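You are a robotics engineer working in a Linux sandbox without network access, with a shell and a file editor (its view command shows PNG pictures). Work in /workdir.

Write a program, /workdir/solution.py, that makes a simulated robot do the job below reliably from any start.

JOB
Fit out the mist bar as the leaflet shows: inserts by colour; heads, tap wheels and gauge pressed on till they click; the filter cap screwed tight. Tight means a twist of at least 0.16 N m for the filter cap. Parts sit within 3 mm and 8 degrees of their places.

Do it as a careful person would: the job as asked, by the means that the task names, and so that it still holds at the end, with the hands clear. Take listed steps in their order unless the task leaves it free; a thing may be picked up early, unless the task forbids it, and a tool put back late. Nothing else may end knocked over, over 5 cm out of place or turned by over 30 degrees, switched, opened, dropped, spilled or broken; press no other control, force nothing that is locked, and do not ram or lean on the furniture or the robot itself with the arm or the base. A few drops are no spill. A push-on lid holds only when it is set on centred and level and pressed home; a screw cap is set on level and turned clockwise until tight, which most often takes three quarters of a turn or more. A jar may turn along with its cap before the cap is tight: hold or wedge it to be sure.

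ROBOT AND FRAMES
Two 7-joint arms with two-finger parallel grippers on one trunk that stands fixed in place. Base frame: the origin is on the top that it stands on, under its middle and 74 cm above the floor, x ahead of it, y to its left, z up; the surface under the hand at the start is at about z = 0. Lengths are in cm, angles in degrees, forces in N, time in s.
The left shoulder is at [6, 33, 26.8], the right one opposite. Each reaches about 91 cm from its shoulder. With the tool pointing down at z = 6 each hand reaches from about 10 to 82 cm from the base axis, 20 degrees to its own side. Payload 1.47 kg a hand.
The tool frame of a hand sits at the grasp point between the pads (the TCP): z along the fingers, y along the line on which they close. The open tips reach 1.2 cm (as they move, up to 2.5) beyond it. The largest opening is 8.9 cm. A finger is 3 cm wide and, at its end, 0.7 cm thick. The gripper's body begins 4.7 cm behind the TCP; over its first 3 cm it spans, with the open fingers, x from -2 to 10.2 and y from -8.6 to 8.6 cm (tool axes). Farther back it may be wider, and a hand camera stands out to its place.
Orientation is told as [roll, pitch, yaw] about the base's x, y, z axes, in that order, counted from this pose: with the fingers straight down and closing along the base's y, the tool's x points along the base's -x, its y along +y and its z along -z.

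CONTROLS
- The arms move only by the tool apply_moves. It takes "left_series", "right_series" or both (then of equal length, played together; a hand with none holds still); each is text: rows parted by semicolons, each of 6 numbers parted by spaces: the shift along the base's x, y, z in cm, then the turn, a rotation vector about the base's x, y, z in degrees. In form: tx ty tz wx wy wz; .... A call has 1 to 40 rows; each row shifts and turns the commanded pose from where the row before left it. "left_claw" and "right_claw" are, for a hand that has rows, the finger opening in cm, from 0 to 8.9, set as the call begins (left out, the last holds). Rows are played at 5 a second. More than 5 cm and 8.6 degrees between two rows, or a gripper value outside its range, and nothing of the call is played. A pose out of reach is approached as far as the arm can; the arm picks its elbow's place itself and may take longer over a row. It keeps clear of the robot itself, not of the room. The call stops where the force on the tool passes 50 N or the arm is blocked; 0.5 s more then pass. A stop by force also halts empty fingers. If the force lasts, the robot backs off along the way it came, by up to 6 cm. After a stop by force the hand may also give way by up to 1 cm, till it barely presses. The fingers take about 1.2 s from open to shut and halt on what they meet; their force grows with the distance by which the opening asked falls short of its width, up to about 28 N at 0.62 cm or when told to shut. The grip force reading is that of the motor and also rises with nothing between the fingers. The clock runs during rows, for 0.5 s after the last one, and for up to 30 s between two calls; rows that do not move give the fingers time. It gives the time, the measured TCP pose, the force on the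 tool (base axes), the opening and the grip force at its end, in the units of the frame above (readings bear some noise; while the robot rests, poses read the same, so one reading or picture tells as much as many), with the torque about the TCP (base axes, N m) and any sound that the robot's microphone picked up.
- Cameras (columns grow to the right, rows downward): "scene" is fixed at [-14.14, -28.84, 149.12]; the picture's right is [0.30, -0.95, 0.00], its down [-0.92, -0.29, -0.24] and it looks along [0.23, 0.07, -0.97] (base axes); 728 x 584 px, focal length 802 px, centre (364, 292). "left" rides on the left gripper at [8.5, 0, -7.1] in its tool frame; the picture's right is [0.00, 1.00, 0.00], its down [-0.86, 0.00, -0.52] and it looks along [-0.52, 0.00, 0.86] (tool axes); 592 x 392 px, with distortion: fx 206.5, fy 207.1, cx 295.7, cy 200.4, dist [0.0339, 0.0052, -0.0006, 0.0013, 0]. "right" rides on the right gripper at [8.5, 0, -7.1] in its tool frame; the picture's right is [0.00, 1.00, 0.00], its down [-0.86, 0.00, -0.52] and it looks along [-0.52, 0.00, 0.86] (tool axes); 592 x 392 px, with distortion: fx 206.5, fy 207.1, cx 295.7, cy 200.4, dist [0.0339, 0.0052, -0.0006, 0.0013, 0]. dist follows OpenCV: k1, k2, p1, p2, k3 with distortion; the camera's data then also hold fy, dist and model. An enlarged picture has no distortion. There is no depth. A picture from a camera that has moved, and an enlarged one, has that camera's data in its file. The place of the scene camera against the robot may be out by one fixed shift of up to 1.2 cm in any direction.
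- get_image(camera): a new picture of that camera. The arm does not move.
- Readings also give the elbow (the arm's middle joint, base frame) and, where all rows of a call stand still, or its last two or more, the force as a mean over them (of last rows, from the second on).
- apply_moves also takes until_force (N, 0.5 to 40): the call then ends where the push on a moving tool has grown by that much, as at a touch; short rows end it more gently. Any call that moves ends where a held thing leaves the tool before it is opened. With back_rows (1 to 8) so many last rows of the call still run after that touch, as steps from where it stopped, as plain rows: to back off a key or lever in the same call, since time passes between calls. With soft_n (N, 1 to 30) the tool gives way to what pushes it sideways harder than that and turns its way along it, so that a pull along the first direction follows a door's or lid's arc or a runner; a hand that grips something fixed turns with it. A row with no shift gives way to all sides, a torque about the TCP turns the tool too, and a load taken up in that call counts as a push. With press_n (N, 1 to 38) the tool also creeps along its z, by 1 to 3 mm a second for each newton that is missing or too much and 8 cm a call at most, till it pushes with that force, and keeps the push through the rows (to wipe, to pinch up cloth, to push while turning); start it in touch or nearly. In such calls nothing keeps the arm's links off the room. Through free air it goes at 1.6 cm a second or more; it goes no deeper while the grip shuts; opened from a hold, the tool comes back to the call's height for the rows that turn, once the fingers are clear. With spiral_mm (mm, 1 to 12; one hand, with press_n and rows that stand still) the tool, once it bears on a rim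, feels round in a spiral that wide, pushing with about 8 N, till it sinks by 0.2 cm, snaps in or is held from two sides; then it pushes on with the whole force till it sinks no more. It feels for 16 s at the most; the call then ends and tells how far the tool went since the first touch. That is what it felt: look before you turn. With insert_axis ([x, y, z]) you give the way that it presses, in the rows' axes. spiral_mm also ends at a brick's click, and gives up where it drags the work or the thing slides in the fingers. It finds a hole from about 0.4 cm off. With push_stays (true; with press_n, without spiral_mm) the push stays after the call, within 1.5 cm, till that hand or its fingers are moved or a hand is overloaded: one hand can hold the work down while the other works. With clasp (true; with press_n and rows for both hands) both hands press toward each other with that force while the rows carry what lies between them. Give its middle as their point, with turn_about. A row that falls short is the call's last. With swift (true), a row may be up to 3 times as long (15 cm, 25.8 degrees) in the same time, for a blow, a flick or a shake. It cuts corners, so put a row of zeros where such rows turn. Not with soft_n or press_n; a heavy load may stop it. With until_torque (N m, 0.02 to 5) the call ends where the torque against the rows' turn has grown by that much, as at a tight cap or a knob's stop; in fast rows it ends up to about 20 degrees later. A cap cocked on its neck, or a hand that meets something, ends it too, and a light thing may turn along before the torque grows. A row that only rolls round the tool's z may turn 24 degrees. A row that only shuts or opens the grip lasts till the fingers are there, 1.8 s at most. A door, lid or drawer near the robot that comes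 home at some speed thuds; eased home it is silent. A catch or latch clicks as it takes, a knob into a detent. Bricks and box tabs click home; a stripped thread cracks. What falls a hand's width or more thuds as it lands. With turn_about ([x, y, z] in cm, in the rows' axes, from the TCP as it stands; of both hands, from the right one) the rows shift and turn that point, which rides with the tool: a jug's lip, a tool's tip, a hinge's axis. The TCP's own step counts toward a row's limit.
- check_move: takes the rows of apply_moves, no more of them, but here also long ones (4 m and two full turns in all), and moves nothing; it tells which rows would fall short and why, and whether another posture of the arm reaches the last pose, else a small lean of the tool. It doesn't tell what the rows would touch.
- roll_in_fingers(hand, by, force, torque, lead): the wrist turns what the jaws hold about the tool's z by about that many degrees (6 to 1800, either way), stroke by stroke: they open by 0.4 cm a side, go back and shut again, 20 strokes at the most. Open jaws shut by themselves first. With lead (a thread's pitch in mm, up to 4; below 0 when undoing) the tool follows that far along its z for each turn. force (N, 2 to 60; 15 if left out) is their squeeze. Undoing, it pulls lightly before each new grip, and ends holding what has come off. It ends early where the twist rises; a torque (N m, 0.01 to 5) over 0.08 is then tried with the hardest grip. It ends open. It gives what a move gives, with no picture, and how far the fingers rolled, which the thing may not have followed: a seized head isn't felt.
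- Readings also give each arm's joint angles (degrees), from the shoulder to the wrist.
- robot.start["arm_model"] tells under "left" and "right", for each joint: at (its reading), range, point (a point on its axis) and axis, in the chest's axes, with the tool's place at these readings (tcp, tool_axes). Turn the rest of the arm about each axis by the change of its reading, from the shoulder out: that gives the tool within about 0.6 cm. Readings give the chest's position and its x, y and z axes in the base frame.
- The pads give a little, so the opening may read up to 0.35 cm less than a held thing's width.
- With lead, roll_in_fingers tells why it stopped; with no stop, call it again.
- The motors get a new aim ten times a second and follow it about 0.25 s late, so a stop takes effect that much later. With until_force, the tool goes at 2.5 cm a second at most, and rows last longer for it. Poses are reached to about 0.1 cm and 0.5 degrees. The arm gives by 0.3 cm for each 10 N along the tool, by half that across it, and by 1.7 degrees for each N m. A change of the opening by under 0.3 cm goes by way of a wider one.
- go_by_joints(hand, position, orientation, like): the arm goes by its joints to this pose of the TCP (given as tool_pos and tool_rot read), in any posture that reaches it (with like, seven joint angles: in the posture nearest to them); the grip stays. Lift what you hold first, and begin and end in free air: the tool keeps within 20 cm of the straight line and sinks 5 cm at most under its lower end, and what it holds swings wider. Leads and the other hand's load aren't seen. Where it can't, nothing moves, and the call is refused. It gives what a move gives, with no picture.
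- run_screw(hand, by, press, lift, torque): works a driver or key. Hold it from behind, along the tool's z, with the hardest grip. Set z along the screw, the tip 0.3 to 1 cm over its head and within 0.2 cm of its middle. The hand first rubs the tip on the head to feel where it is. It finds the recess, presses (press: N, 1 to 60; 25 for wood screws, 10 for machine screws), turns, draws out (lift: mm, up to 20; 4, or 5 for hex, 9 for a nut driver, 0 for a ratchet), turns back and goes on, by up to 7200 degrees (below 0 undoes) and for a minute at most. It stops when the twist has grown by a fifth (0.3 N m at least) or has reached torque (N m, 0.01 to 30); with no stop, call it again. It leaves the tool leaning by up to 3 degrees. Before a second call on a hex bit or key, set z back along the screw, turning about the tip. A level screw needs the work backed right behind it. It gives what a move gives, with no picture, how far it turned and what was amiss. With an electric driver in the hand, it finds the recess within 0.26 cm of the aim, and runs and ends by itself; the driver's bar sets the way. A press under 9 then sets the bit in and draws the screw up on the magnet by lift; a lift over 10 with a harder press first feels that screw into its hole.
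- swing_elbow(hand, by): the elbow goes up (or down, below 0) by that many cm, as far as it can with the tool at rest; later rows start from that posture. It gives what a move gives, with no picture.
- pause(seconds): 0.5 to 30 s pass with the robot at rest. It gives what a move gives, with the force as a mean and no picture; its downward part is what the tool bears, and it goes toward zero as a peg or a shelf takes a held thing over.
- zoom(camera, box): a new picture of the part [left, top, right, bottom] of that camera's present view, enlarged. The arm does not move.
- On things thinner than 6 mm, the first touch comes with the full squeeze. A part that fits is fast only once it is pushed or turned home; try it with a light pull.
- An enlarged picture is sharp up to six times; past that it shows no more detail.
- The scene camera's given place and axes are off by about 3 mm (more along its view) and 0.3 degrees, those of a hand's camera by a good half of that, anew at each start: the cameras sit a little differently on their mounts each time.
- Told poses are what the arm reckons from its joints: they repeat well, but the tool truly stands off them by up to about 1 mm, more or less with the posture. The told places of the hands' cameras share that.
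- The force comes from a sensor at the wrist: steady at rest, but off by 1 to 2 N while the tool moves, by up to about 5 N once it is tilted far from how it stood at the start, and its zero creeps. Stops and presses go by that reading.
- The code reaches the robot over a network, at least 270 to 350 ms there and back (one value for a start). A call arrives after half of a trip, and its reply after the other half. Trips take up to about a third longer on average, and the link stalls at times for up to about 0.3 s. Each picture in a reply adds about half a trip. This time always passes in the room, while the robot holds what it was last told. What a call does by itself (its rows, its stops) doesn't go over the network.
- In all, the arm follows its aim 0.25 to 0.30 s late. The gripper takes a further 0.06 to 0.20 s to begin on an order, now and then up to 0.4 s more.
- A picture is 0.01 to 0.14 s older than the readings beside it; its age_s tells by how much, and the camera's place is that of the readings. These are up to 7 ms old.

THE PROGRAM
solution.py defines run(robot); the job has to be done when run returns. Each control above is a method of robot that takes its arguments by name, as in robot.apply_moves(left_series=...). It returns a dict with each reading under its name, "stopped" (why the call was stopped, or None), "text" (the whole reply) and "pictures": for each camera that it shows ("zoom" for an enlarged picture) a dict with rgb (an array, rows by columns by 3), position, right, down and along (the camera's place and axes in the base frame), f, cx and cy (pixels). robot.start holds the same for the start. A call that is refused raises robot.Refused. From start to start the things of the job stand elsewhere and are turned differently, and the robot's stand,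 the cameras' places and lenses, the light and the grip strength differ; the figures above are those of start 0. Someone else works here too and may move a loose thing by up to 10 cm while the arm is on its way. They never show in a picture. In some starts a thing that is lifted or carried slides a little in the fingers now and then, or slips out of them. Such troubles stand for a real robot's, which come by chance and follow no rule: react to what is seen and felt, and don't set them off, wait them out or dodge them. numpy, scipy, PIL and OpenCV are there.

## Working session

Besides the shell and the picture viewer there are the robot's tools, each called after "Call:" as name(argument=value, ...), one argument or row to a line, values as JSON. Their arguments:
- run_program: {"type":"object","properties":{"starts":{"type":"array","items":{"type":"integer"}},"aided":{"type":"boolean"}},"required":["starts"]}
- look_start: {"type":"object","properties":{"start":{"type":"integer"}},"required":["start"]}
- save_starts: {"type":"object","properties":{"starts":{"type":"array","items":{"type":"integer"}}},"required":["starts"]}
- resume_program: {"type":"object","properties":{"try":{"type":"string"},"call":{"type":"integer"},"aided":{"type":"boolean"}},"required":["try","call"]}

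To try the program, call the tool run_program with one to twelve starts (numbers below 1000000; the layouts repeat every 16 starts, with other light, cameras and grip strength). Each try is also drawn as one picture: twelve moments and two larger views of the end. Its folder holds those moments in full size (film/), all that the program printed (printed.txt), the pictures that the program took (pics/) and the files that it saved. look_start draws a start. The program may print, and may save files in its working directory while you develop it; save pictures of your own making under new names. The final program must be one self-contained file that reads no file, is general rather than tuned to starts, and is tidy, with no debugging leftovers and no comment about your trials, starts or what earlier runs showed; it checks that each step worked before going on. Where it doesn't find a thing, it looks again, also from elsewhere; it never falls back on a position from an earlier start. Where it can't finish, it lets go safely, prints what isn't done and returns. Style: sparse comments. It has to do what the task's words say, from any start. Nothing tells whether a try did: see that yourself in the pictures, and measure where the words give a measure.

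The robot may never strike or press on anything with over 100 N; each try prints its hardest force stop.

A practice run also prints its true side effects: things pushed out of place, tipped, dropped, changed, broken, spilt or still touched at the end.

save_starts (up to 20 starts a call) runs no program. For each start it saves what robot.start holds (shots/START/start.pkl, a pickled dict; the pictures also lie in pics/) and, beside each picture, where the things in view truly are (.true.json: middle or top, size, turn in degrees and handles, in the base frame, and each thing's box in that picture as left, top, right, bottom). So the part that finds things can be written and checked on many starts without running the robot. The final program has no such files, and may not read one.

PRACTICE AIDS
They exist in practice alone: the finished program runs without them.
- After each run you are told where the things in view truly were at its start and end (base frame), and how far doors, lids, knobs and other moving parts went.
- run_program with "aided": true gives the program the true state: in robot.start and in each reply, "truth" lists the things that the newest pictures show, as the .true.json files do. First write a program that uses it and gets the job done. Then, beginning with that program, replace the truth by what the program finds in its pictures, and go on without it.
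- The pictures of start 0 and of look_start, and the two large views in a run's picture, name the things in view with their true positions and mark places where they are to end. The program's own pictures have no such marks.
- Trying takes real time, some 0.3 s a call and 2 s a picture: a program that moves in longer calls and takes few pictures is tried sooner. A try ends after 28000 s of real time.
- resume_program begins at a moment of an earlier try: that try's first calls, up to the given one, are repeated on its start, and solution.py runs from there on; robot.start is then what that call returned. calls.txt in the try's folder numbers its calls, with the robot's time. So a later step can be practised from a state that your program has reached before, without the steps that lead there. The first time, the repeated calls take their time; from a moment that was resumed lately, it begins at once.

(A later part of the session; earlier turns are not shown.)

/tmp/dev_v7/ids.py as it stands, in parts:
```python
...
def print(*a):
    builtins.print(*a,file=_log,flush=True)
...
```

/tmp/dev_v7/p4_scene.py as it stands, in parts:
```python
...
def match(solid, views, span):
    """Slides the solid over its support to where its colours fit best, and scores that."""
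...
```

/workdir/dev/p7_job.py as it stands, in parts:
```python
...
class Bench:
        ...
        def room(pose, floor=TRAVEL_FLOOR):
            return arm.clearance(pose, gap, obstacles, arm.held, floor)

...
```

Call:
run_program(
  starts=[100,109,107,97,99,96,110,111,108,116,125,105],
)

```text
start 100: the program ran to its end; ended at 929 s after 448 calls; force stops 0; side effects: none; picture: runs/026_start100/film.png
truly, at the start (base frame, cm): mist bar middle [41.2, 19.7, 2.8], turned -86.0 degrees; blue flow insert middle [28.4, -6.4, 2.4], turned 75.0 degrees; yellow flow insert middle [24.2, -2.7, 2.4], turned 61.0 degrees; red flow insert middle [35.6, -14.1, 2.4], turned -41.0 degrees; filter screen middle [28.8, 31.8, 2.1], turned -60.0 degrees; mist head middle [20.3, 10.3, 2.7], turned -102.0 degrees; tap wheel middle [24.5, 63.7, 1.2], turned 0.0 degrees; mist head middle [41.7, -7.2, 3.6], turned 5.0 degrees; tap wheel middle [54.5, 42.6, 0.9], turned 145.0 degrees; mist head middle [48.9, -20.6, 3.6], turned 7.0 degrees; tap wheel middle [49.8, 57.1, 1.8], turned 152.0 degrees; mist head middle [52.9, -11.9, 1.4], turned 89.0 degrees; tap wheel middle [8.0, 59.5, 0.9], turned 123.0 degrees; mist head middle [32.1, -19.7, 3.6], turned 103.0 degrees; tap wheel middle [39.0, 71.0, 0.9], turned 26.0 degrees; filter cap middle [16.2, 46.2, 1.6], turned -72.0 degrees
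truly, at the end (base frame, cm): mist bar middle [41.1, 19.7, 2.8], turned -86.0 degrees; filter screen middle [39.6, 33.6, 5.1], turned -53.0 degrees; mist head middle [43.3, 10.3, 5.7], turned -70.0 degrees; tap wheel middle [38.0, 23.1, 3.9], turned 156.0 degrees; mist head middle [43.6, 5.9, 5.7], turned 18.0 degrees; tap wheel middle [39.2, 5.6, 3.9], turned -72.0 degrees; mist head middle [43.0, 14.7, 5.7], turned 40.0 degrees; tap wheel middle [38.9, 10.0, 3.9], turned 82.0 degrees; mist head middle [42.3, 23.4, 5.7], turned 108.0 degrees; tap wheel middle [38.6, 14.3, 3.9], turned 16.0 degrees; mist head middle [42.7, 19.0, 5.7], turned 125.0 degrees; tap wheel middle [38.3, 18.7, 3.9], turned -48.0 degrees; filter cap middle [39.5, 33.7, 6.2], turned -112.0 degrees; pressure gauge middle [39.9, 28.3, 4.4], turned 93.0 degrees; filter and tap board middle [36.5, 51.5, 0.5], turned -90.0 degrees; yellow painting shirt middle [38.9, -33.0, 3.3], its own corners (two of the hem, then the upper outer ends) [[30.5, -33.9, 0.2], [37.5, -32.6, 0.1], [43.4, -42.7, 0.1], [32.9, -25.6, 0.1]], the middle of its top edge [47.6, -35.6, 0.2], 21% lying open

start 109: the program ran to its end; ended at 921 s after 462 calls; force stops 0; side effects: none; picture: runs/026_start109/film.png
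truly, at the start (base frame, cm): mist bar middle [42.3, 10.4, 2.8], turned -95.0 degrees; red flow insert middle [30.5, -20.2, 2.4], turned 9.0 degrees; blue flow insert middle [37.3, -13.1, 2.4], turned -115.0 degrees; yellow flow insert middle [32.3, -10.0, 1.5], turned -131.0 degrees; blue flow insert middle [29.2, -30.5, 2.4], turned -119.0 degrees; red flow insert middle [35.3, -20.1, 2.4], turned -5.0 degrees; filter screen middle [31.3, 26.3, 2.1], turned 98.0 degrees; mist head middle [54.5, -24.5, 1.4], turned -95.0 degrees; tap wheel middle [51.9, 38.3, 1.2], turned 87.0 degrees; mist head middle [28.6, 1.8, 2.7], turned -61.0 degrees; tap wheel middle [16.8, 19.8, 0.9], turned -87.0 degrees; tap wheel middle [17.7, 35.3, 0.9], turned 15.0 degrees; mist head middle [22.5, 0.0, 2.7], turned 93.0 degrees; tap wheel middle [18.7, 40.5, 0.9], turned -122.0 degrees; mist head middle [25.0, -11.7, 3.6], turned -63.0 degrees; tap wheel middle [29.0, 37.5, 1.8], turned -44.0 degrees
truly, at the end (base frame, cm): mist bar middle [42.3, 10.4, 2.8], turned -95.0 degrees; filter screen middle [43.1, 24.4, 5.1], turned 93.0 degrees; mist head middle [44.1, 13.9, 5.7], turned -137.0 degrees; tap wheel middle [39.8, 14.3, 3.9], turned -118.0 degrees; mist head middle [42.6, -3.7, 5.7], turned -42.0 degrees; tap wheel middle [38.2, -3.2, 3.9], turned -56.0 degrees; mist head middle [43.7, 9.5, 5.7], turned 156.0 degrees; tap wheel middle [39.0, 5.5, 3.9], turned 12.0 degrees; mist head middle [43.0, 0.8, 5.8], turned 70.0 degrees; tap wheel middle [39.4, 9.9, 3.9], turned -158.0 degrees; mist head middle [43.4, 5.1, 5.7], turned -73.0 degrees; tap wheel middle [38.6, 1.1, 3.9], turned -107.0 degrees; filter cap middle [43.0, 24.4, 6.2], turned -26.0 degrees; pressure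 gauge middle [42.5, 19.1, 4.4], turned -107.0 degrees; yellow painting shirt middle [38.9, -43.0, 3.3], its own corners (two of the hem, then the upper outer ends) [[30.5, -43.9, 0.2], [37.5, -42.6, 0.1], [43.4, -52.7, 0.1], [32.9, -35.6, 0.1]], the middle of its top edge [47.6, -45.6, 0.2], 21% lying open; filter and tap board middle [36.5, 41.5, 0.5], turned -90.0 degrees

start 107: the program ran to its end; ended at 978 s after 472 calls; force stops 0; side effects: none; picture: runs/026_start107/film.png
truly, at the start (base frame, cm): mist bar middle [40.0, 10.0, 2.8], turned -90.0 degrees; red flow insert middle [21.1, -19.1, 0.6], turned 84.0 degrees; blue flow insert middle [34.4, -10.6, 1.5], turned -131.0 degrees; yellow flow insert middle [15.1, -9.3, 1.5], turned 63.0 degrees; blue flow insert middle [7.1, -15.3, 1.5], turned 61.0 degrees; red flow insert middle [28.1, -18.6, 2.4], turned -90.0 degrees; filter screen middle [29.7, 2.2, 2.1], turned -123.0 degrees; mist head middle [26.3, -6.8, 2.7], turned 146.0 degrees; tap wheel middle [17.6, 31.4, 0.9], turned -37.0 degrees; mist head middle [23.1, -14.3, 3.6], turned -86.0 degrees; tap wheel middle [28.0, 23.4, 0.9], turned 123.0 degrees; mist head middle [53.0, -28.2, 1.4], turned 88.0 degrees; tap wheel middle [18.1, 37.4, 0.9], turned -107.0 degrees; mist head middle [21.3, 3.2, 2.7], turned -142.0 degrees; tap wheel middle [37.1, 31.2, 1.3], turned -31.0 degrees; mist head middle [26.3, -26.5, 3.6], turned -40.0 degrees
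truly, at the end (base frame, cm): mist bar middle [40.0, 10.0, 2.8], turned -90.0 degrees; blue flow insert middle [41.5, 0.5, 4.5], turned -123.0 degrees; filter screen middle [39.5, 24.0, 5.1], turned -85.0 degrees; mist head middle [41.5, -3.9, 5.7], turned 138.0 degrees; tap wheel middle [37.1, 9.2, 3.9], turned -74.0 degrees; mist head middle [41.5, 4.9, 5.7], turned -88.0 degrees; tap wheel middle [37.1, 0.4, 3.9], turned 102.0 degrees; mist head middle [41.5, 13.7, 5.8], turned -162.0 degrees; tap wheel middle [37.1, 13.6, 3.9], turned -159.0 degrees; mist head middle [41.5, 0.4, 5.7], turned -124.0 degrees; tap wheel middle [37.1, 4.8, 3.9], turned -89.0 degrees; mist head middle [41.5, 9.2, 5.7], turned -13.0 degrees; tap wheel middle [37.1, -4.0, 3.9], turned 166.0 degrees; filter cap middle [39.4, 24.0, 6.2], turned -64.0 degrees; pressure gauge middle [39.4, 18.6, 4.4], turned 51.0 degrees; yellow painting shirt middle [38.9, -43.0, 3.3], its own corners (two of the hem, then the upper outer ends) [[30.5, -43.9, 0.2], [37.5, -42.6, 0.1], [43.4, -52.7, 0.1], [32.9, -35.6, 0.1]], the middle of its top edge [47.6, -45.6, 0.2], 21% lying open
the right arm stopped on its way

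start 97: the program ran to its end; ended at 898 s after 434 calls; force stops 0; side effects: none; picture: runs/026_start97/film.png
truly, at the start (base frame, cm): mist bar middle [38.9, 19.1, 2.8], turned -87.0 degrees; red flow insert middle [24.1, -9.5, 2.4], turned 88.0 degrees; blue flow insert middle [33.3, -5.3, 2.4], turned -91.0 degrees; yellow flow insert middle [23.7, 0.8, 0.6], turned -166.0 degrees; blue flow insert middle [18.3, -26.7, 1.5], turned -173.0 degrees; red flow insert middle [32.7, -16.8, 2.4], turned -129.0 degrees; filter screen middle [28.8, 36.5, 2.1], turned -132.0 degrees; mist head middle [48.1, -21.5, 3.6], turned -82.0 degrees; tap wheel middle [27.6, 26.1, 0.9], turned -19.0 degrees; mist head middle [39.9, -18.3, 3.6], turned 103.0 degrees; tap wheel middle [49.1, 43.4, 1.8], turned -8.0 degrees; mist head middle [19.1, 11.7, 2.7], turned 59.0 degrees; tap wheel middle [27.2, 19.3, 0.9], turned 18.0 degrees; mist head middle [11.6, -8.5, 2.7], turned -105.0 degrees; mist head middle [25.8, 5.4, 2.7], turned 115.0 degrees; tap wheel middle [17.0, 27.1, 0.9], turned -168.0 degrees
truly, at the end (base frame, cm): mist bar middle [38.9, 19.1, 2.8], turned -87.0 degrees; filter screen middle [37.6, 33.1, 5.1], turned -140.0 degrees; mist head middle [40.2, 22.8, 5.7], turned -35.0 degrees; tap wheel middle [36.4, 9.4, 3.9], turned -43.0 degrees; mist head middle [40.6, 14.0, 5.7], turned 133.0 degrees; tap wheel middle [36.2, 13.8, 3.9], turned -78.0 degrees; mist head middle [40.8, 9.6, 5.7], turned 91.0 degrees; tap wheel middle [36.6, 5.0, 3.9], turned 9.0 degrees; mist head middle [40.4, 18.4, 5.8], turned -120.0 degrees; tap wheel middle [35.8, 22.6, 3.9], turned -85.0 degrees; mist head middle [41.0, 5.2, 5.7], turned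 128.0 degrees; tap wheel middle [36.0, 18.2, 3.9], turned -165.0 degrees; filter cap middle [37.6, 33.1, 6.2], turned -158.0 degrees; pressure gauge middle [37.9, 27.7, 4.4], turned 150.0 degrees; filter and tap board middle [36.3, 53.3, 0.5], turned -90.0 degrees; yellow painting shirt middle [38.9, -33.0, 3.3], its own corners (two of the hem, then the upper outer ends) [[30.5, -34.0, 0.2], [37.5, -32.6, 0.1], [43.4, -42.8, 0.1], [32.9, -25.6, 0.1]], the middle of its top edge [47.6, -35.6, 0.2], 21% lying open

start 99: the program ran to its end; ended at 949 s after 478 calls; force stops 0; side effects: none; picture: runs/026_start99/film.png
truly, at the start (base frame, cm): mist bar middle [40.0, 5.0, 2.8], turned -90.0 degrees; red flow insert middle [26.7, -29.6, 2.4], turned -132.0 degrees; blue flow insert middle [32.9, -15.1, 1.5], turned 28.0 degrees; blue flow insert middle [17.7, -33.0, 1.5], turned -150.0 degrees; red flow insert middle [37.0, -30.6, 2.4], turned -171.0 degrees; filter screen middle [48.9, 23.3, 2.1], turned -3.0 degrees; mist head middle [27.9, -39.2, 1.4], turned 1.0 degrees; tap wheel middle [30.4, 13.9, 0.9], turned 22.0 degrees; mist head middle [21.1, 10.7, 2.7], turned -173.0 degrees; tap wheel middle [49.2, 42.5, 1.8], turned -75.0 degrees; mist head middle [24.3, 4.5, 2.7], turned -101.0 degrees; tap wheel middle [32.9, 40.8, 1.8], turned -100.0 degrees; mist head middle [27.9, -18.5, 3.6], turned 66.0 degrees; tap wheel middle [56.7, 26.2, 0.9], turned 46.0 degrees; mist head middle [29.6, -2.8, 2.7], turned 154.0 degrees; filter cap middle [26.7, 43.6, 2.5], turned -37.0 degrees
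truly, at the end (base frame, cm): mist bar middle [39.9, 5.0, 2.8], turned -90.0 degrees; filter screen middle [39.4, 19.0, 5.1], turned 24.0 degrees; mist head middle [41.4, 8.8, 5.8], turned 17.0 degrees; tap wheel middle [37.0, -9.0, 3.9], turned 43.0 degrees; mist head middle [41.4, 4.2, 5.7], turned -164.0 degrees; tap wheel middle [37.0, 8.6, 3.9], turned -87.0 degrees; mist head middle [41.4, -0.2, 5.8], turned -80.0 degrees; tap wheel middle [37.0, 4.2, 3.9], turned -164.0 degrees; mist head middle [41.4, -4.6, 5.7], turned 77.0 degrees; tap wheel middle [37.0, -4.6, 3.9], turned -126.0 degrees; mist head middle [41.5, -9.0, 5.8], turned 132.0 degrees; tap wheel middle [37.0, -0.2, 3.9], turned -134.0 degrees; filter cap middle [39.3, 19.0, 6.2], turned -86.0 degrees; pressure gauge middle [39.3, 13.6, 4.4], turned 167.0 degrees; yellow painting shirt middle [38.9, -48.0, 3.2], its own corners (two of the hem, then the upper outer ends) [[30.5, -48.9, 0.2], [37.5, -47.6, 0.1], [43.4, -57.7, 0.1], [32.9, -40.6, 0.1]], the middle of its top edge [47.7, -50.6, 0.2], 21% lying open; filter and tap board middle [36.5, 36.5, 0.5], turned -90.0 degrees
the wheel is not where it should be
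the right arm stopped on its way
the head is not where it should be

start 96: the program ran to its end; ended at 1010 s after 529 calls; force stops 0; side effects: none; picture: runs/026_start96/film.png
truly, at the start (base frame, cm): mist bar middle [38.8, -9.2, 2.8], turned -97.0 degrees; red flow insert middle [14.0, -45.0, 1.5], turned 55.0 degrees; blue flow insert middle [35.6, -37.2, 2.4], turned -95.0 degrees; yellow flow insert middle [20.8, -20.5, 1.5], turned 127.0 degrees; blue flow insert middle [15.2, -49.8, 1.5], turned 44.0 degrees; red flow insert middle [35.9, -46.0, 2.4], turned -55.0 degrees; mist head middle [56.4, -50.1, 1.4], turned -140.0 degrees; tap wheel middle [31.2, 34.8, 0.9], turned -14.0 degrees; mist head middle [46.5, -33.0, 3.6], turned -150.0 degrees; tap wheel middle [36.4, 22.0, 1.8], turned 41.0 degrees; mist head middle [30.2, -45.6, 3.6], turned -17.0 degrees; tap wheel middle [24.7, -9.2, 0.9], turned -120.0 degrees; mist head middle [19.4, -15.6, 2.7], turned 15.0 degrees; tap wheel middle [45.1, 20.1, 1.8], turned -22.0 degrees; mist head middle [19.6, -39.6, 1.4], turned 88.0 degrees; filter cap middle [52.9, 21.2, 2.2], turned 40.0 degrees
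truly, at the end (base frame, cm): mist bar middle [38.8, -9.2, 2.8], turned -97.0 degrees; blue flow insert middle [39.1, -18.9, 4.5], turned -64.0 degrees; yellow flow insert middle [39.7, -14.5, 4.5], turned 110.0 degrees; filter screen middle [39.9, 4.7, 5.1], turned 66.0 degrees; mist head middle [40.7, -5.8, 5.7], turned -72.0 degrees; tap wheel middle [36.4, -5.3, 3.9], turned -25.0 degrees; mist head middle [38.6, -23.3, 5.7], turned -128.0 degrees; tap wheel middle [35.8, -9.6, 3.9], turned 55.0 degrees; mist head middle [39.7, -14.5, 5.8], turned 34.0 degrees; tap wheel middle [34.2, -22.7, 3.9], turned -149.0 degrees; mist head middle [39.1, -18.9, 5.7], turned -16.0 degrees; tap wheel middle [35.3, -14.0, 3.9], turned -55.0 degrees; mist head middle [40.2, -10.2, 5.7], turned 18.0 degrees; tap wheel middle [34.8, -18.4, 3.9], turned -164.0 degrees; filter cap middle [39.9, 4.8, 6.2], turned -157.0 degrees; pressure gauge middle [39.3, -0.6, 4.4], turned 34.0 degrees
the head is not where it should be
the head is not where it should be
the cap does not rest as it seemed to

start 110: the program ran to its end; ended at 1105 s after 546 calls; force stops 0; side effects: none; picture: runs/026_start110/film.png
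truly, at the start (base frame, cm): mist bar middle [42.0, -4.7, 2.8], turned -86.0 degrees; red flow insert middle [29.1, -37.4, 2.4], turned -45.0 degrees; blue flow insert middle [25.6, -14.6, 1.5], turned -67.0 degrees; blue flow insert middle [18.7, -35.5, 1.5], turned 158.0 degrees; red flow insert middle [33.1, -36.5, 2.4], turned -90.0 degrees; filter screen middle [27.1, -10.2, 2.1], turned 47.0 degrees; mist head middle [30.7, -27.4, 3.6], turned 110.0 degrees; mist head middle [53.1, -40.6, 1.4], turned 89.0 degrees; mist head middle [16.3, -40.5, 2.7], turned -17.0 degrees; tap wheel middle [57.8, 21.6, 0.9], turned -56.0 degrees; mist head middle [12.6, -48.4, 2.7], turned -114.0 degrees; tap wheel middle [32.0, -2.3, 0.9], turned 90.0 degrees; mist head middle [54.3, -36.3, 1.4], turned 93.0 degrees; tap wheel middle [36.7, 22.9, 1.8], turned 65.0 degrees; filter cap middle [46.6, 33.2, 2.5], turned 97.0 degrees; mist bar leaflet middle [61.5, -10.0, 13.3], turned -90.0 degrees
truly, at the end (base frame, cm): mist bar middle [42.0, -4.7, 2.8], turned -86.0 degrees; filter screen middle [40.5, 9.2, 5.1], turned 49.0 degrees; mist head middle [44.5, -18.6, 5.7], turned 116.0 degrees; tap wheel middle [38.8, -1.3, 3.9], turned 19.0 degrees; mist head middle [43.2, -1.0, 5.7], turned -10.0 degrees; tap wheel middle [39.5, -10.1, 3.9], turned -120.0 degrees; mist head middle [44.2, -14.2, 5.7], turned -6.0 degrees; tap wheel middle [39.1, -5.7, 3.9], turned -100.0 degrees; mist head middle [43.9, -9.8, 5.7], turned -28.0 degrees; tap wheel middle [40.1, -18.9, 3.9], turned 58.0 degrees; mist head middle [43.6, -5.4, 5.8], turned 141.0 degrees; tap wheel middle [39.8, -14.5, 3.9], turned 27.0 degrees; filter cap middle [40.4, 9.2, 6.2], turned 63.0 degrees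; pressure gauge middle [40.8, 3.8, 4.4], turned -54.0 degrees; yellow painting shirt middle [38.9, -58.0, 3.3], its own corners (two of the hem, then the upper outer ends) [[30.5, -59.0, 0.2], [37.5, -57.6, 0.1], [43.4, -67.8, 0.1], [32.9, -50.6, 0.1]], the middle of its top edge [47.6, -60.6, 0.2], 21% lying open; mist head board middle [36.5, -36.5, 0.5], turned -90.0 degrees
the wheel is not where it should be
the right arm stopped on its way
the head is not where it should be

start 111: the program ran to its end; ended at 926 s after 463 calls; force stops 0; side effects: none; picture: runs/026_start111/film.png
truly, at the start (base frame, cm): mist bar middle [38.1, -11.1, 2.8], turned -84.0 degrees; red flow insert middle [27.1, -43.9, 2.4], turned 11.0 degrees; blue flow insert middle [28.9, -34.2, 2.4], turned 118.0 degrees; yellow flow insert middle [23.5, -32.9, 2.4], turned 35.0 degrees; red flow insert middle [31.2, -46.6, 2.4], turned -123.0 degrees; filter screen middle [25.0, -7.6, 2.1], turned -133.0 degrees; mist head middle [23.0, -26.9, 2.7], turned 69.0 degrees; tap wheel middle [25.0, 6.1, 0.9], turned -73.0 degrees; mist head middle [38.0, -36.4, 3.6], turned -119.0 degrees; tap wheel middle [33.0, 37.7, 0.9], turned -176.0 degrees; mist head middle [35.4, -41.9, 3.6], turned -110.0 degrees; tap wheel middle [18.7, 31.6, 0.9], turned -7.0 degrees; mist head middle [47.7, -51.0, 3.6], turned 156.0 degrees; tap wheel middle [45.9, 30.2, 1.8], turned 46.0 degrees; mist head middle [54.1, -45.8, 1.4], turned -89.0 degrees; tap wheel middle [21.4, -0.2, 0.9], turned 110.0 degrees
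truly, at the end (base frame, cm): mist bar middle [38.1, -11.0, 2.8], turned -84.0 degrees; blue flow insert middle [40.6, -20.4, 4.5], turned 143.0 degrees; filter screen middle [36.0, 2.8, 5.1], turned -135.0 degrees; mist head middle [40.1, -16.0, 5.7], turned 71.0 degrees; tap wheel middle [36.2, -20.9, 3.9], turned -71.0 degrees; mist head middle [41.1, -24.8, 5.7], turned -106.0 degrees; tap wheel middle [34.8, -7.8, 3.9], turned 120.0 degrees; mist head middle [40.6, -20.4, 5.7], turned -72.0 degrees; tap wheel middle [35.3, -12.1, 3.9], turned -55.0 degrees; mist head middle [39.6, -11.7, 5.7], turned -145.0 degrees; tap wheel middle [35.7, -16.5, 3.9], turned -4.0 degrees; mist head middle [39.2, -7.3, 5.7], turned -75.0 degrees; tap wheel middle [36.7, -25.3, 3.9], turned 82.0 degrees; filter cap middle [36.0, 2.8, 6.2], turned -129.0 degrees; pressure gauge middle [36.5, -2.5, 4.4], turned -137.0 degrees; yellow painting shirt middle [38.9, -63.0, 3.3], its own corners (two of the hem, then the upper outer ends) [[30.5, -63.9, 0.2], [37.5, -62.6, 0.1], [43.4, -72.7, 0.1], [32.9, -55.6, 0.1]], the middle of its top edge [47.7, -65.6, 0.2], 21% lying open

start 108: the program ran to its end; ended at 867 s after 422 calls; force stops 0; side effects: none; picture: runs/026_start108/film.png
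truly, at the start (base frame, cm): mist bar middle [39.3, 9.5, 2.8], turned -86.0 degrees; blue flow insert middle [33.2, -13.3, 2.4], turned 22.0 degrees; yellow flow insert middle [22.3, -10.5, 1.5], turned -126.0 degrees; blue flow insert middle [27.4, -25.5, 2.4], turned -117.0 degrees; red flow insert middle [33.1, -21.5, 2.4], turned -90.0 degrees; filter screen middle [65.6, 28.6, 2.1], turned 64.0 degrees; mist head middle [60.0, -22.8, 2.7], turned 178.0 degrees; tap wheel middle [28.0, 22.4, 0.9], turned -108.0 degrees; mist head middle [48.0, -19.2, 3.6], turned 124.0 degrees; tap wheel middle [18.4, 32.4, 0.9], turned 117.0 degrees; mist head middle [13.5, -23.2, 2.7], turned 159.0 degrees; tap wheel middle [26.9, 54.4, 0.9], turned 24.0 degrees; tap wheel middle [31.9, 37.6, 1.8], turned 96.0 degrees; mist head middle [15.4, -13.6, 2.7], turned -64.0 degrees; tap wheel middle [26.8, 40.3, 1.8], turned 17.0 degrees; filter cap middle [11.0, 44.0, 1.6], turned -134.0 degrees
truly, at the end (base frame, cm): mist bar middle [39.3, 9.5, 2.8], turned -86.0 degrees; filter screen middle [37.7, 23.4, 5.1], turned 38.0 degrees; mist head middle [40.9, 8.8, 5.7], turned -143.0 degrees; tap wheel middle [37.4, -4.7, 3.9], turned -138.0 degrees; mist head middle [41.8, -4.4, 5.7], turned 140.0 degrees; mist head middle [40.6, 13.2, 5.7], turned 174.0 degrees; tap wheel middle [36.2, 12.8, 3.9], turned -64.0 degrees; mist head middle [41.5, 0.0, 5.7], turned -120.0 degrees; tap wheel middle [36.8, 4.1, 3.9], turned 45.0 degrees; mist head middle [41.2, 4.4, 5.7], turned -79.0 degrees; tap wheel middle [36.5, 8.5, 3.9], turned -43.0 degrees; filter cap middle [37.7, 23.4, 6.2], turned 156.0 degrees; pressure gauge middle [38.1, 18.0, 4.4], turned 158.0 degrees; yellow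 painting shirt middle [38.9, -43.0, 3.3], its own corners (two of the hem, then the upper outer ends) [[30.5, -44.0, 0.2], [37.5, -42.6, 0.1], [43.4, -52.8, 0.1], [32.9, -35.6, 0.1]], the middle of its top edge [47.6, -45.6, 0.2], 21% lying open; filter and tap board middle [36.8, 40.2, 0.5], turned -91.0 degrees

start 116: the program ran to its end; ended at 952 s after 462 calls; force stops 0; side effects: none; picture: runs/026_start116/film.png
truly, at the start (base frame, cm): mist bar middle [41.2, 19.7, 2.8], turned -86.0 degrees; blue flow insert middle [28.4, -6.4, 2.4], turned 74.0 degrees; yellow flow insert middle [24.2, -2.7, 2.4], turned 61.0 degrees; blue flow insert middle [24.7, -25.7, 1.5], turned 102.0 degrees; red flow insert middle [35.6, -14.1, 2.4], turned -41.0 degrees; filter screen middle [28.9, 31.8, 2.1], turned -60.0 degrees; mist head middle [20.3, 10.2, 2.7], turned -102.0 degrees; tap wheel middle [24.5, 63.7, 1.2], turned 0.0 degrees; mist head middle [41.7, -7.2, 3.6], turned 5.0 degrees; tap wheel middle [54.6, 42.6, 0.9], turned 145.0 degrees; mist head middle [48.9, -20.6, 3.6], turned 7.0 degrees; tap wheel middle [49.8, 57.1, 1.8], turned 152.0 degrees; mist head middle [52.8, -11.9, 1.4], turned 89.0 degrees; mist head middle [32.1, -19.7, 3.6], turned 102.0 degrees; tap wheel middle [39.0, 71.0, 0.9], turned 26.0 degrees; pressure gauge middle [48.5, 47.1, 2.3], turned 121.0 degrees
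truly, at the end (base frame, cm): mist bar middle [41.2, 19.7, 2.8], turned -86.0 degrees; filter screen middle [39.6, 33.6, 5.1], turned -53.0 degrees; mist head middle [43.4, 10.2, 5.7], turned -70.0 degrees; tap wheel middle [38.0, 23.1, 3.9], turned 156.0 degrees; mist head middle [43.7, 5.8, 5.7], turned 18.0 degrees; tap wheel middle [39.3, 5.5, 3.9], turned -28.0 degrees; mist head middle [43.0, 14.6, 5.7], turned 41.0 degrees; tap wheel middle [39.0, 9.9, 3.9], turned 21.0 degrees; mist head middle [42.4, 23.4, 5.7], turned 110.0 degrees; tap wheel middle [38.6, 14.3, 3.9], turned 14.0 degrees; mist head middle [42.7, 19.1, 5.8], turned 125.0 degrees; tap wheel middle [38.3, 18.7, 3.9], turned -48.0 degrees; filter cap middle [39.6, 33.6, 6.2], turned -115.0 degrees; pressure gauge middle [40.0, 28.2, 4.4], turned 92.0 degrees; filter and tap board middle [36.5, 51.5, 0.5], turned -90.0 degrees; yellow painting shirt middle [38.9, -33.0, 3.3], its own corners (two of the hem, then the upper outer ends) [[30.5, -34.0, 0.2], [37.5, -32.6, 0.1], [43.4, -42.8, 0.1], [32.9, -25.6, 0.1]], the middle of its top edge [47.6, -35.6, 0.2], 21% lying open

start 125: the program ran to its end; ended at 933 s after 465 calls; force stops 0; side effects: none; picture: runs/026_start125/film.png
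truly, at the start (base frame, cm): mist bar middle [42.3, 10.4, 2.8], turned -95.0 degrees; red flow insert middle [30.5, -20.2, 2.4], turned 9.0 degrees; blue flow insert middle [37.3, -13.1, 2.4], turned -115.0 degrees; yellow flow insert middle [32.3, -10.0, 1.5], turned -131.0 degrees; blue flow insert middle [29.2, -30.5, 2.4], turned -119.0 degrees; red flow insert middle [35.3, -20.1, 2.4], turned -5.0 degrees; filter screen middle [31.3, 26.2, 2.1], turned 98.0 degrees; mist head middle [54.5, -24.5, 1.4], turned -95.0 degrees; tap wheel middle [51.9, 38.3, 1.2], turned 87.0 degrees; mist head middle [28.6, 1.8, 2.7], turned -61.0 degrees; tap wheel middle [16.8, 19.8, 0.9], turned -87.0 degrees; mist head middle [8.9, -14.0, 2.7], turned -178.0 degrees; mist head middle [22.5, 0.0, 2.7], turned 93.0 degrees; tap wheel middle [18.8, 40.5, 0.9], turned -122.0 degrees; mist head middle [25.0, -11.7, 3.6], turned -64.0 degrees; tap wheel middle [29.0, 37.5, 1.8], turned -44.0 degrees
truly, at the end (base frame, cm): mist bar middle [42.3, 10.4, 2.8], turned -95.0 degrees; filter screen middle [42.9, 24.5, 5.1], turned 93.0 degrees; mist head middle [44.1, 13.9, 5.7], turned -140.0 degrees; tap wheel middle [39.7, 14.3, 3.9], turned -120.0 degrees; mist head middle [42.5, -3.7, 5.8], turned -77.0 degrees; tap wheel middle [38.1, -3.3, 3.9], turned -85.0 degrees; mist head middle [43.7, 9.5, 5.7], turned 158.0 degrees; tap wheel middle [38.9, 5.5, 3.9], turned 13.0 degrees; mist head middle [42.9, 0.7, 5.8], turned 123.0 degrees; tap wheel middle [39.3, 9.9, 3.9], turned -157.0 degrees; mist head middle [43.3, 5.2, 5.8], turned -74.0 degrees; tap wheel middle [38.5, 1.1, 3.9], turned -105.0 degrees; filter cap middle [42.9, 24.4, 6.2], turned -26.0 degrees; pressure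 gauge middle [42.4, 19.1, 4.4], turned -106.0 degrees; yellow painting shirt middle [38.9, -43.0, 3.3], its own corners (two of the hem, then the upper outer ends) [[30.5, -44.0, 0.2], [37.5, -42.6, 0.1], [43.4, -52.8, 0.1], [32.9, -35.6, 0.1]], the middle of its top edge [47.6, -45.6, 0.2], 21% lying open; filter and tap board middle [36.5, 41.5, 0.5], turned -90.0 degrees
the head is not where it should be

start 105: the program ran to its end; ended at 964 s after 461 calls; force stops 0; side effects: none; picture: runs/026_start105/film.png
truly, at the start (base frame, cm): mist bar middle [41.4, 0.8, 2.8], turned -95.0 degrees; red flow insert middle [8.3, -22.1, 1.5], turned 156.0 degrees; blue flow insert middle [36.5, -27.5, 2.4], turned -72.0 degrees; yellow flow insert middle [22.9, -29.9, 2.4], turned -127.0 degrees; blue flow insert middle [22.7, -38.3, 2.4], turned -113.0 degrees; red flow insert middle [27.4, -31.6, 2.4], turned -145.0 degrees; filter screen middle [34.2, 34.7, 3.0], turned -173.0 degrees; mist head middle [26.3, -13.1, 2.7], turned 157.0 degrees; tap wheel middle [31.4, 48.5, 0.9], turned -105.0 degrees; mist head middle [18.2, -5.4, 2.7], turned -177.0 degrees; tap wheel middle [28.4, -4.4, 0.9], turned -34.0 degrees; mist head middle [35.7, -21.4, 3.6], turned 120.0 degrees; tap wheel middle [39.1, 33.8, 1.8], turned 179.0 degrees; tap wheel middle [40.4, 28.5, 1.8], turned -16.0 degrees; mist head middle [24.4, -24.7, 3.6], turned -86.0 degrees; tap wheel middle [20.7, 17.7, 0.9], turned -32.0 degrees
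truly, at the end (base frame, cm): mist bar middle [41.4, 0.7, 2.8], turned -95.0 degrees; filter screen middle [42.1, 14.7, 5.1], turned 174.0 degrees; mist head middle [42.0, -8.9, 5.8], turned 152.0 degrees; tap wheel middle [38.8, 4.6, 3.9], turned -171.0 degrees; mist head middle [42.4, -4.6, 5.7], turned 157.0 degrees; tap wheel middle [37.3, -13.0, 3.9], turned -61.0 degrees; mist head middle [41.7, -13.3, 5.7], turned 124.0 degrees; tap wheel middle [38.4, 0.2, 3.9], turned 144.0 degrees; mist head middle [43.2, 4.2, 5.7], turned 147.0 degrees; tap wheel middle [38.0, -4.2, 3.9], turned -56.0 degrees; mist head middle [42.8, -0.2, 5.7], turned -85.0 degrees; tap wheel middle [37.7, -8.6, 3.9], turned -66.0 degrees; filter cap middle [42.0, 14.7, 6.2], turned -39.0 degrees; pressure gauge middle [41.5, 9.4, 4.4], turned 29.0 degrees; yellow painting shirt middle [38.9, -53.0, 3.3], its own corners (two of the hem, then the upper outer ends) [[30.5, -54.0, 0.2], [37.5, -52.6, 0.1], [43.4, -62.8, 0.1], [32.9, -45.6, 0.1]], the middle of its top edge [47.6, -55.6, 0.2], 21% lying open; filter and tap board middle [36.5, 31.5, 0.5], turned -90.0 degrees
```

```bash
cd /workdir; for d in runs/026_start*; do echo "$d snap=$(grep -c 'heard: snap' $d/log.txt) torque=$(grep -c 'torque asked' $d/log.txt) thud=$(grep -ci 'thud' $d/log.txt) leant=$(grep -ci 'leant' $d/log.txt) trouble=$(grep -c '^!!' $d/log.txt)"; done; for k in 107 99 110; do echo == $k; grep -n -B7 -A3 'stopped on its way' runs/026_start$k/log.txt | grep -v ' check ' | cut -c1-330; done
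```

```text
runs/026_start100 snap=11 torque=1 thud=0 leant=0 trouble=0
runs/026_start105 snap=11 torque=1 thud=0 leant=0 trouble=0
runs/026_start107 snap=11 torque=1 thud=0 leant=0 trouble=1
runs/026_start108 snap=11 torque=1 thud=0 leant=0 trouble=0
runs/026_start109 snap=11 torque=1 thud=0 leant=0 trouble=0
runs/026_start110 snap=11 torque=1 thud=0 leant=0 trouble=3
runs/026_start111 snap=11 torque=1 thud=0 leant=0 trouble=0
runs/026_start116 snap=11 torque=1 thud=0 leant=0 trouble=0
runs/026_start125 snap=11 torque=1 thud=0 leant=0 trouble=1
runs/026_start96 snap=11 torque=1 thud=0 leant=0 trouble=3
runs/026_start97 snap=11 torque=1 thud=0 leant=0 trouble=0
runs/026_start99 snap=11 torque=1 thud=0 leant=0 trouble=3
== 107
476-  #391 714.9 R [44.15 -26.75 5.12 157.81 60.00] F[-0.5, 0.2, -1.6] g2.75 j[7, 7, 21, 160, -122]  ['head pan, tilt: [9.3, 64.8]']
477-  #392 pic
478-in_fingers <head [46.00 -27.51 4.75] l0.0 h68 s0.00> -> <head [46.15 -27.68 4.45] l0.0 h54 s0.93>
479-measure_held <head [0.52 0.11 2.25] l120.0 h0 s0.93> tilt -30.0
480-  #393 718.7 R [44.00 -26.57 4.07 157.83 60.00] F[-0.3, 0.5, -0.8] g2.75 j[7, 10, 21, 160, -123] {'until_force': 2.5} ['head pan, tilt: [9.3, 64.8]', 'stopped in row 11 (right hand): the force on the tool changed by as much as was asked; the commanded pose now ']
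481-  #394 721.0 R [44.00 -26.58 4.06 157.83 60.00] F[-0.5, 0.1, -1.4] g4.15 j[7, 10, 21, 160, -123] {'right_claw': 4.15} ['head pan, tilt: [9.3, 64.8]']
482-  #396 725.4 R [31.97 -52.38 30.13 218.98 5.20] F[-0.7, 0.0, -1.0] g4.15 j[-15, -2, -25, 107, -176]  ['right hand out of reach, approached as far as the arm can: row 8 (row 8: joint 5 at its end (1 is at the shoul', 'head pan, tilt: [9.3, 64.8]']
483:!! the right arm stopped on its way
484-  #398 730.3 R [30.05 -54.00 32.08 225.10 -0.10] F[-0.7, 0.1, -0.8] g4.15 j[-139, -25, 74, 105, -156]  ['head pan, tilt: [9.3, 64.8]']
485-  #399 735.8 R [30.04 -53.97 32.11 224.90 -0.20] F[-1.1, 0.1, -1.6] g4.15 j[-40, -31, -1, 130, 0] {'hand': 'right', 'position': [30.05, -54.0, 32.08], 'orientation': [-0.3, -0.1, -134.9], 'like': [-41, -31, 0, 131, 0, 80, -86]} ['head pan, tilt: [9.3, 64.8]']
486-  #401 738.3 R [41.71 -31.09 18.07 218.20 0.10] F[-1.0, -0.1, -1.2] g4.15 j[-27, -21, 29, 144, 12]  ['head pan, tilt: [9.3, 64.8]']
== 99
453-  #374 663.6 R [31.07 -30.64 7.74 132.70 -19.90] F[1.3, -0.7, 0.3] g4.73 j[-29, -16, 25, 159, 25] {'right_claw': 4.789981898894663} 
454-  #375 pic
455-locate <head [30.90 -30.52 2.30] l90.0 h-55 s0.95> 4 -> <head [30.90 -30.50 2.30] l90.0 h-55 s0.94>
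456-  #376 668.4 R [31.04 -30.66 4.34 132.17 -19.80] F[1.4, -0.6, 0.2] g4.73 j[-29, -9, 26, 160, 25] {'until_force': 4} 
457-  #377 670.4 R [31.04 -30.67 4.35 132.17 -19.80] F[1.6, -0.7, 0.1] g2.71 j[-29, -9, 26, 160, 25] {'right_claw': 0.0} 
458-pick  <head [30.90 -30.52 2.30] l90.0 h-55 s0.95> <head y8.8> [  ] -> <right [31.05 -30.66 4.35 132.45 -20.00] gap4.8 fin70 e0 room0.85 held[0.50 0.00 2.00]>
459-  #379 674.2 R [32.54 -29.16 13.49 216.58 15.60] F[1.1, -1.4, 0.1] g0.00 j[-1, -47, 5, 175, 19]  ['stopped in row 12 (right hand): the held thing left the tool; the commanded pose is now the measured one']
460:!! the right arm stopped on its way
461-!! the head is not where it should be
462-  #381 676.3 R [32.39 -36.62 23.93 270.05 6.90] F[1.4, -0.6, 0.2] g0.00 j[3, -43, -14, 150, -2]  
463-  #382 pic
== 110
518-  #431 pic
519-locate <head [53.09 -40.54 1.40] l90.0 h-1 s0.90> 4 -> <head [53.07 -40.54 1.40] l90.0 h-1 s0.90>
520-  #432 788.4 R [53.45 -40.55 3.42 179.25 -30.20] F[-1.3, 0.4, -0.1] g4.35 j[-24, 43, 22, 91, -17] {'until_force': 4} 
521-  #433 790.5 R [53.42 -40.54 3.43 179.25 -30.00] F[-1.2, 0.9, 0.5] g2.73 j[-24, 43, 22, 91, -16] {'right_claw': 0.0} 
522-pick  <head [53.09 -40.54 1.40] l90.0 h-1 s0.90> <head y8.8> [  ] -> <right [53.42 -40.55 3.40 179.27 -30.00] gap4.4 fin60 e0 room1.38 held[0.70 0.00 1.90]>
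523-  #435 795.7 R [44.47 -39.71 13.52 138.71 59.90] F[-1.1, 0.3, -0.3] g2.20 j[-5, -15, 10, 163, -111]  
524-  #436 796.7 R [44.38 -39.71 13.39 138.65 59.70] F[-2.4, -0.6, -2.1] g0.00 j[-5, -15, 10, 163, -111]  ['stopped in row 2 (right hand): the held thing left the tool; the commanded pose is now the measured one']
525:!! the right arm stopped on its way
526-!! the head is not where it should be
527-  #438 801.1 R [30.14 -53.95 32.10 224.80 0.20] F[-1.3, 0.5, -0.5] g0.00 j[34, -56, -46, 127, -36]  
528-  #439 803.7 R [30.10 -53.97 32.11 224.70 -0.10] F[-1.3, 0.1, -0.3] g0.00 j[-41, -31, 0, 130, 0] {'hand': 'right', 'position': [30.14, -53.95, 32.1], 'orientation': [-0.4, 0.2, -135.2], 'like': [-41, -31, 0, 131, 0, 80, -86]} 
```

```bash
cd /workdir; cat > /tmp/slips.py <<'E'
import glob,re,collections
st=collections.Counter(); sl=collections.Counter()
for f in sorted(glob.glob('runs/0[12][0-9]_start*/log.txt')):
    n=int(f[5:8])
    if n<19 or n in(20,23,25): continue
    last=None
    for line in open(f):
        if line.startswith('pick '):
            m=re.match(r'pick  <(\w+) \[.*?\] l([\d.]+).*fin(-?\d+) e(-?\d+) room(\S+) held\[(.*?)\]',line)
            if not m: continue
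            last=(m[1] if m[1] not in('red','blue','yellow') else 'insert', 'lying' if float(m[2])>45 else 'stand', 'turn' if int(m[3])>=45 else 'flat'); st[last]+=1; lastline=line
        if 'held thing left' in line or 'left the fingers' in line and line.startswith('!!'):
            sl[last]+=1; print(f[5:17], lastline.strip()[6:150]); print('     ',line.strip()[:110])
for k in sorted(st): print(k,st[k],sl[k])
E
python /tmp/slips.py
```

```text
021_start56/ <gauge [38.61 24.58 2.25] l0.0 h-88 s1.00> <gauge y13.8> [] -> <left [38.61 24.59 4.44 105.54 0.00] gap5.2 fin0 e0 room3.31 held[0.00 0.00 2.19]
      #388 722.6 L [40.84 9.23 13.37 90.60 -0.10] F[0.0, 0.2, -0.4] g0.00 j[47, -1, -12, 135, 0]  ['stopped in row 8
021_start56/ <gauge [40.32 23.87 2.25] l0.0 h-88 s1.00> <gauge y13.8> [] -> <left [40.31 23.89 4.44 105.13 0.00] gap5.2 fin0 e0 room2.60 held[0.00 0.00 2.19]
      #401 742.3 L [41.23 14.29 13.43 95.50 -0.40] F[1.3, 2.4, -0.2] g0.00 j[42, -6, -14, 140, -2]  ['stopped in row
022_start67/ <head [27.89 -39.33 1.40] l90.0 h-90 s0.82> <head y8.8> [  ] -> <right [27.87 -35.45 3.06 90.34 20.00] gap4.4 fin20 e-1 room0.43 held[3.10 0.00 
      #372 729.8 R [28.64 -27.27 5.83 125.60 20.00] F[-0.5, 0.3, 1.7] g0.00 j[6, -33, 29, 179, -10] {'until_force': 
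022_start76/ <red [26.47 -15.36 2.40] l0.0 h-25 s0.91> <red y8.8> [] -> <right [26.48 -15.37 5.37 265.70 0.00] gap2.8 fin0 e0 room4.96 held[0.00 0.00 2.97]>
      #435 517.6 L [36.24 44.67 15.55 108.90 19.51] F[0.0, 0.3, 0.8] g3.29 j[11, -25, -42, 149, 3]  ['stopped in row
024_start92/ <wheel [33.95 46.07 1.76] l0.0 h-48 s0.93> <wheel y4.4> [] -> <left [33.97 46.05 3.91 160.03 0.00] gap4.0 fin0 e0 room6.97 held[0.00 0.00 2.15]>
      #118 203.9 L [36.56 8.43 11.00 94.20 -0.10] F[-0.1, 0.2, -0.3] g0.00 j[24, -4, 15, 143, 1]  ['stopped in row 1
024_start94/ <head [44.34 -33.68 2.30] l90.0 h-2 s0.96> <head y4.4> [  ] -> <right [44.67 -33.74 4.30 171.19 -30.00] gap4.8 fin60 e0 room1.14 held[0.70 0.00 
      #380 696.9 R [43.42 -34.36 13.78 198.79 34.90] F[-0.4, -0.6, -1.2] g0.00 j[28, -28, -36, 171, 14]  ['stopped i
026_start110 <head [53.09 -40.54 1.40] l90.0 h-1 s0.90> <head y8.8> [  ] -> <right [53.42 -40.55 3.40 179.27 -30.00] gap4.4 fin60 e0 room1.38 held[0.70 0.00 
      #436 796.7 R [44.38 -39.71 13.39 138.65 59.70] F[-2.4, -0.6, -2.1] g0.00 j[-5, -15, 10, 163, -111]  ['stopped 
026_start99/ <head [30.90 -30.52 2.30] l90.0 h-55 s0.95> <head y8.8> [  ] -> <right [31.05 -30.66 4.35 132.45 -20.00] gap4.8 fin70 e0 room0.85 held[0.50 0.00
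      #379 674.2 R [32.54 -29.16 13.49 216.58 15.60] F[1.1, -1.4, 0.1] g0.00 j[-1, -47, 5, 175, 19]  ['stopped in ro
('cap', 'stand', 'flat') 66 0
('gauge', 'lying', 'flat') 4 0
('gauge', 'stand', 'flat') 61 2
('head', 'lying', 'flat') 21 1
('head', 'lying', 'turn') 37 3
('head', 'stand', 'flat') 329 0
('insert', 'lying', 'flat') 6 0
('insert', 'lying', 'turn') 1 0
('insert', 'stand', 'flat') 342 1
('screen', 'stand', 'flat') 66 0
('wheel', 'lying', 'turn') 10 0
('wheel', 'stand', 'flat') 320 1
('wheel', 'stand', 'turn') 5 0
```

```bash
cd /workdir; cat dev/p2_shapes.py | sed -n 1,110p
```

```text
# ---------------------------------------------------------------- shapes

TONES = ("green", "red", "blue", "yellow", "black", "white", "grey", "plain")


class Shape:
    """A solid of revolution: rings of (height, radius, tone of the surface up to the next ring)."""

    def __init__(self, marks, rings, band, tips, bore=None, crease=None):
        self.marks = marks  # the tones that give it away, with the radius of their patches
        self.z, self.r = np.array([r[:2] for r in rings], float).T
        self.tones = [r[2] for r in rings[:-1]]
        self.polished = "grey" in marks
        self.band = band  # heights between which the pads can hold it
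        self.tips = tips  # height of the fingertips in the grip that fits it
        self.bore = bore  # shares of the radius inside and outside the hole in its underside
        self.crease = crease  # a ring that shows as an edge from all sides
        self.height, self.radius = self.z.max(), self.r.max()
        self.normals = unit(np.c_[np.diff(self.z), -np.diff(self.r)])

    def exposed(self, points, eye):
        sight = points[:, None] + unit(eye - points)[:, None] * np.arange(0.15, 6, 0.2)[:, None]
        radius = np.interp(sight[..., 2], self.z + 1e-6 * np.arange(len(self.z)), self.r, left=0, right=0)
        return (np.hypot(sight[..., 0], sight[..., 1]) > radius - 0.02).all(1)

    @cached_property
    def skin(self):
        """Patches of the coloured surface as (points, normals scaled by area, tones)."""
        patches = []
        for i, tone in enumerate(self.tones):
            length = np.hypot(self.z[i + 1] - self.z[i], self.r[i + 1] - self.r[i])
            count = int(np.ceil(length / min(0.45, self.radius / 2.5))) if tone in TONES[:-1] else 0
            for f in (np.arange(count) + 0.5) / max(count, 1):
                z, r = np.interp(f, (0, 1), self.z[i:i + 2]), np.interp(f, (0, 1), self.r[i:i + 2])
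                patches.append((ring(UP * z, r), ring(UP * self.normals[i, 1], self.normals[i, 0]) * r * length / count,
                                np.full(16, TONES.index(tone))))
        return tuple(np.concatenate(column) for column in zip(*patches))


def plug(tone, r, h, low, high, tips, bore=None):
    return Shape({tone: r}, [(0, 0, tone), (0, r - low, tone), (low, r, tone), (h - high, r, tone),
                             (h, r - high, tone), (h, 0, None)], (low, h - high), tips, bore=bore)


INSERTS = ("red", "blue", "yellow")
REVERSIBLE = INSERTS + ("screen",)
SHAPES = {
    "wheel": plug("green", 1.2, 1.72, 0.1, 0.2, tips=0.5, bore=(0.2, 0.68)),
    **{colour: plug(colour, 0.6, 3.0, 0.13, 0.13, tips=1.95) for colour in INSERTS},
    "head": Shape({"black": 1.4},
                  [(0, 0, "black"), (0, 1.35, "black"), (0.05, 1.4, "black"), (3.3, 1.4, "black"), (3.6, 1.1, "black"),
                   (3.6, 0.45, "black"), (4.6, 0.45, "yellow"), (4.6, 0.5, "yellow"), (4.75, 0.65, "yellow"),
                   (5.25, 0.65, "yellow"), (5.4, 0.5, "yellow"), (5.4, 0, None)], (0.1, 3.3), tips=1.6),
    "gauge": Shape({"white": 1.8, "grey": 1.0, "yellow": 1.0},
                   [(0, 0, "yellow"), (0, 1.3, "yellow"), (1.4, 1.3, "grey"), (1.4, 1.8, "grey"), (2.55, 1.8, "grey"),
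                    (2.7, 1.68, "white"), (2.7, 0, None)], (1.45, 2.55), tips=1.1, crease=5),
    "screen": Shape({"white": 1.2},
                    [(0, 0, "white"), (0, 1.1, "white"), (0.1, 1.2, "white"), (0.3, 1.2, "plain"), (3.9, 1.2, "white"),
                     (4.08, 1.2, "white"), (4.2, 1.08, "white"), (4.2, 0, None)], (0.1, 4.1), tips=3.05),
    "cap": plug("black", 2.46, 3.2, 0.06, 0.3, tips=1.6, bore=(0.6, 0.88)),
}


@dataclass(eq=False)
class Solid:
    kind: str
    centre: np.ndarray
    axis: np.ndarray = field(default_factory=UP.copy)
    score: float = 0.0
    give = 1

    @property
    def shape(self):
        return SHAPES[self.kind]

    @property
    def lean(self):
        return angle(self.axis, UP)

    @property
    def depth(self):
        """How far it reaches below its centre."""
        rise = (self.shape.z - self.shape.height / 2) * self.axis[2]
        return float(np.max(self.shape.r * np.hypot(*self.axis[:2]) - rise))

    def at(self, height):
        return self.centre + self.axis * (height - self.shape.height / 2)

    def moved(self, rotation, shift):
        return Solid(self.kind, rotation @ self.centre + shift, rotation @ self.axis, self.score)

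    def flipped(self):
        return Solid(self.kind, self.centre, -self.axis, self.score)

    def frame(self, toward):
        u = toward - self.axis * (toward @ self.axis)
        if np.linalg.norm(u) < 1e-6:
            u = np.cross(self.axis, [0.6, 0.8, 0.1])
        return np.array([unit(u), np.cross(self.axis, unit(u)), self.axis])

    @property
    def corners(self):
        local = np.concatenate([ring(UP * z, r) for z, r in zip(self.shape.z[1:-1], self.shape.r[1:-1])])
        return self.at(0) + local @ self.frame(UP)

    def distance(self, points):
        d = points - self.centre
        along = d @ self.axis
```

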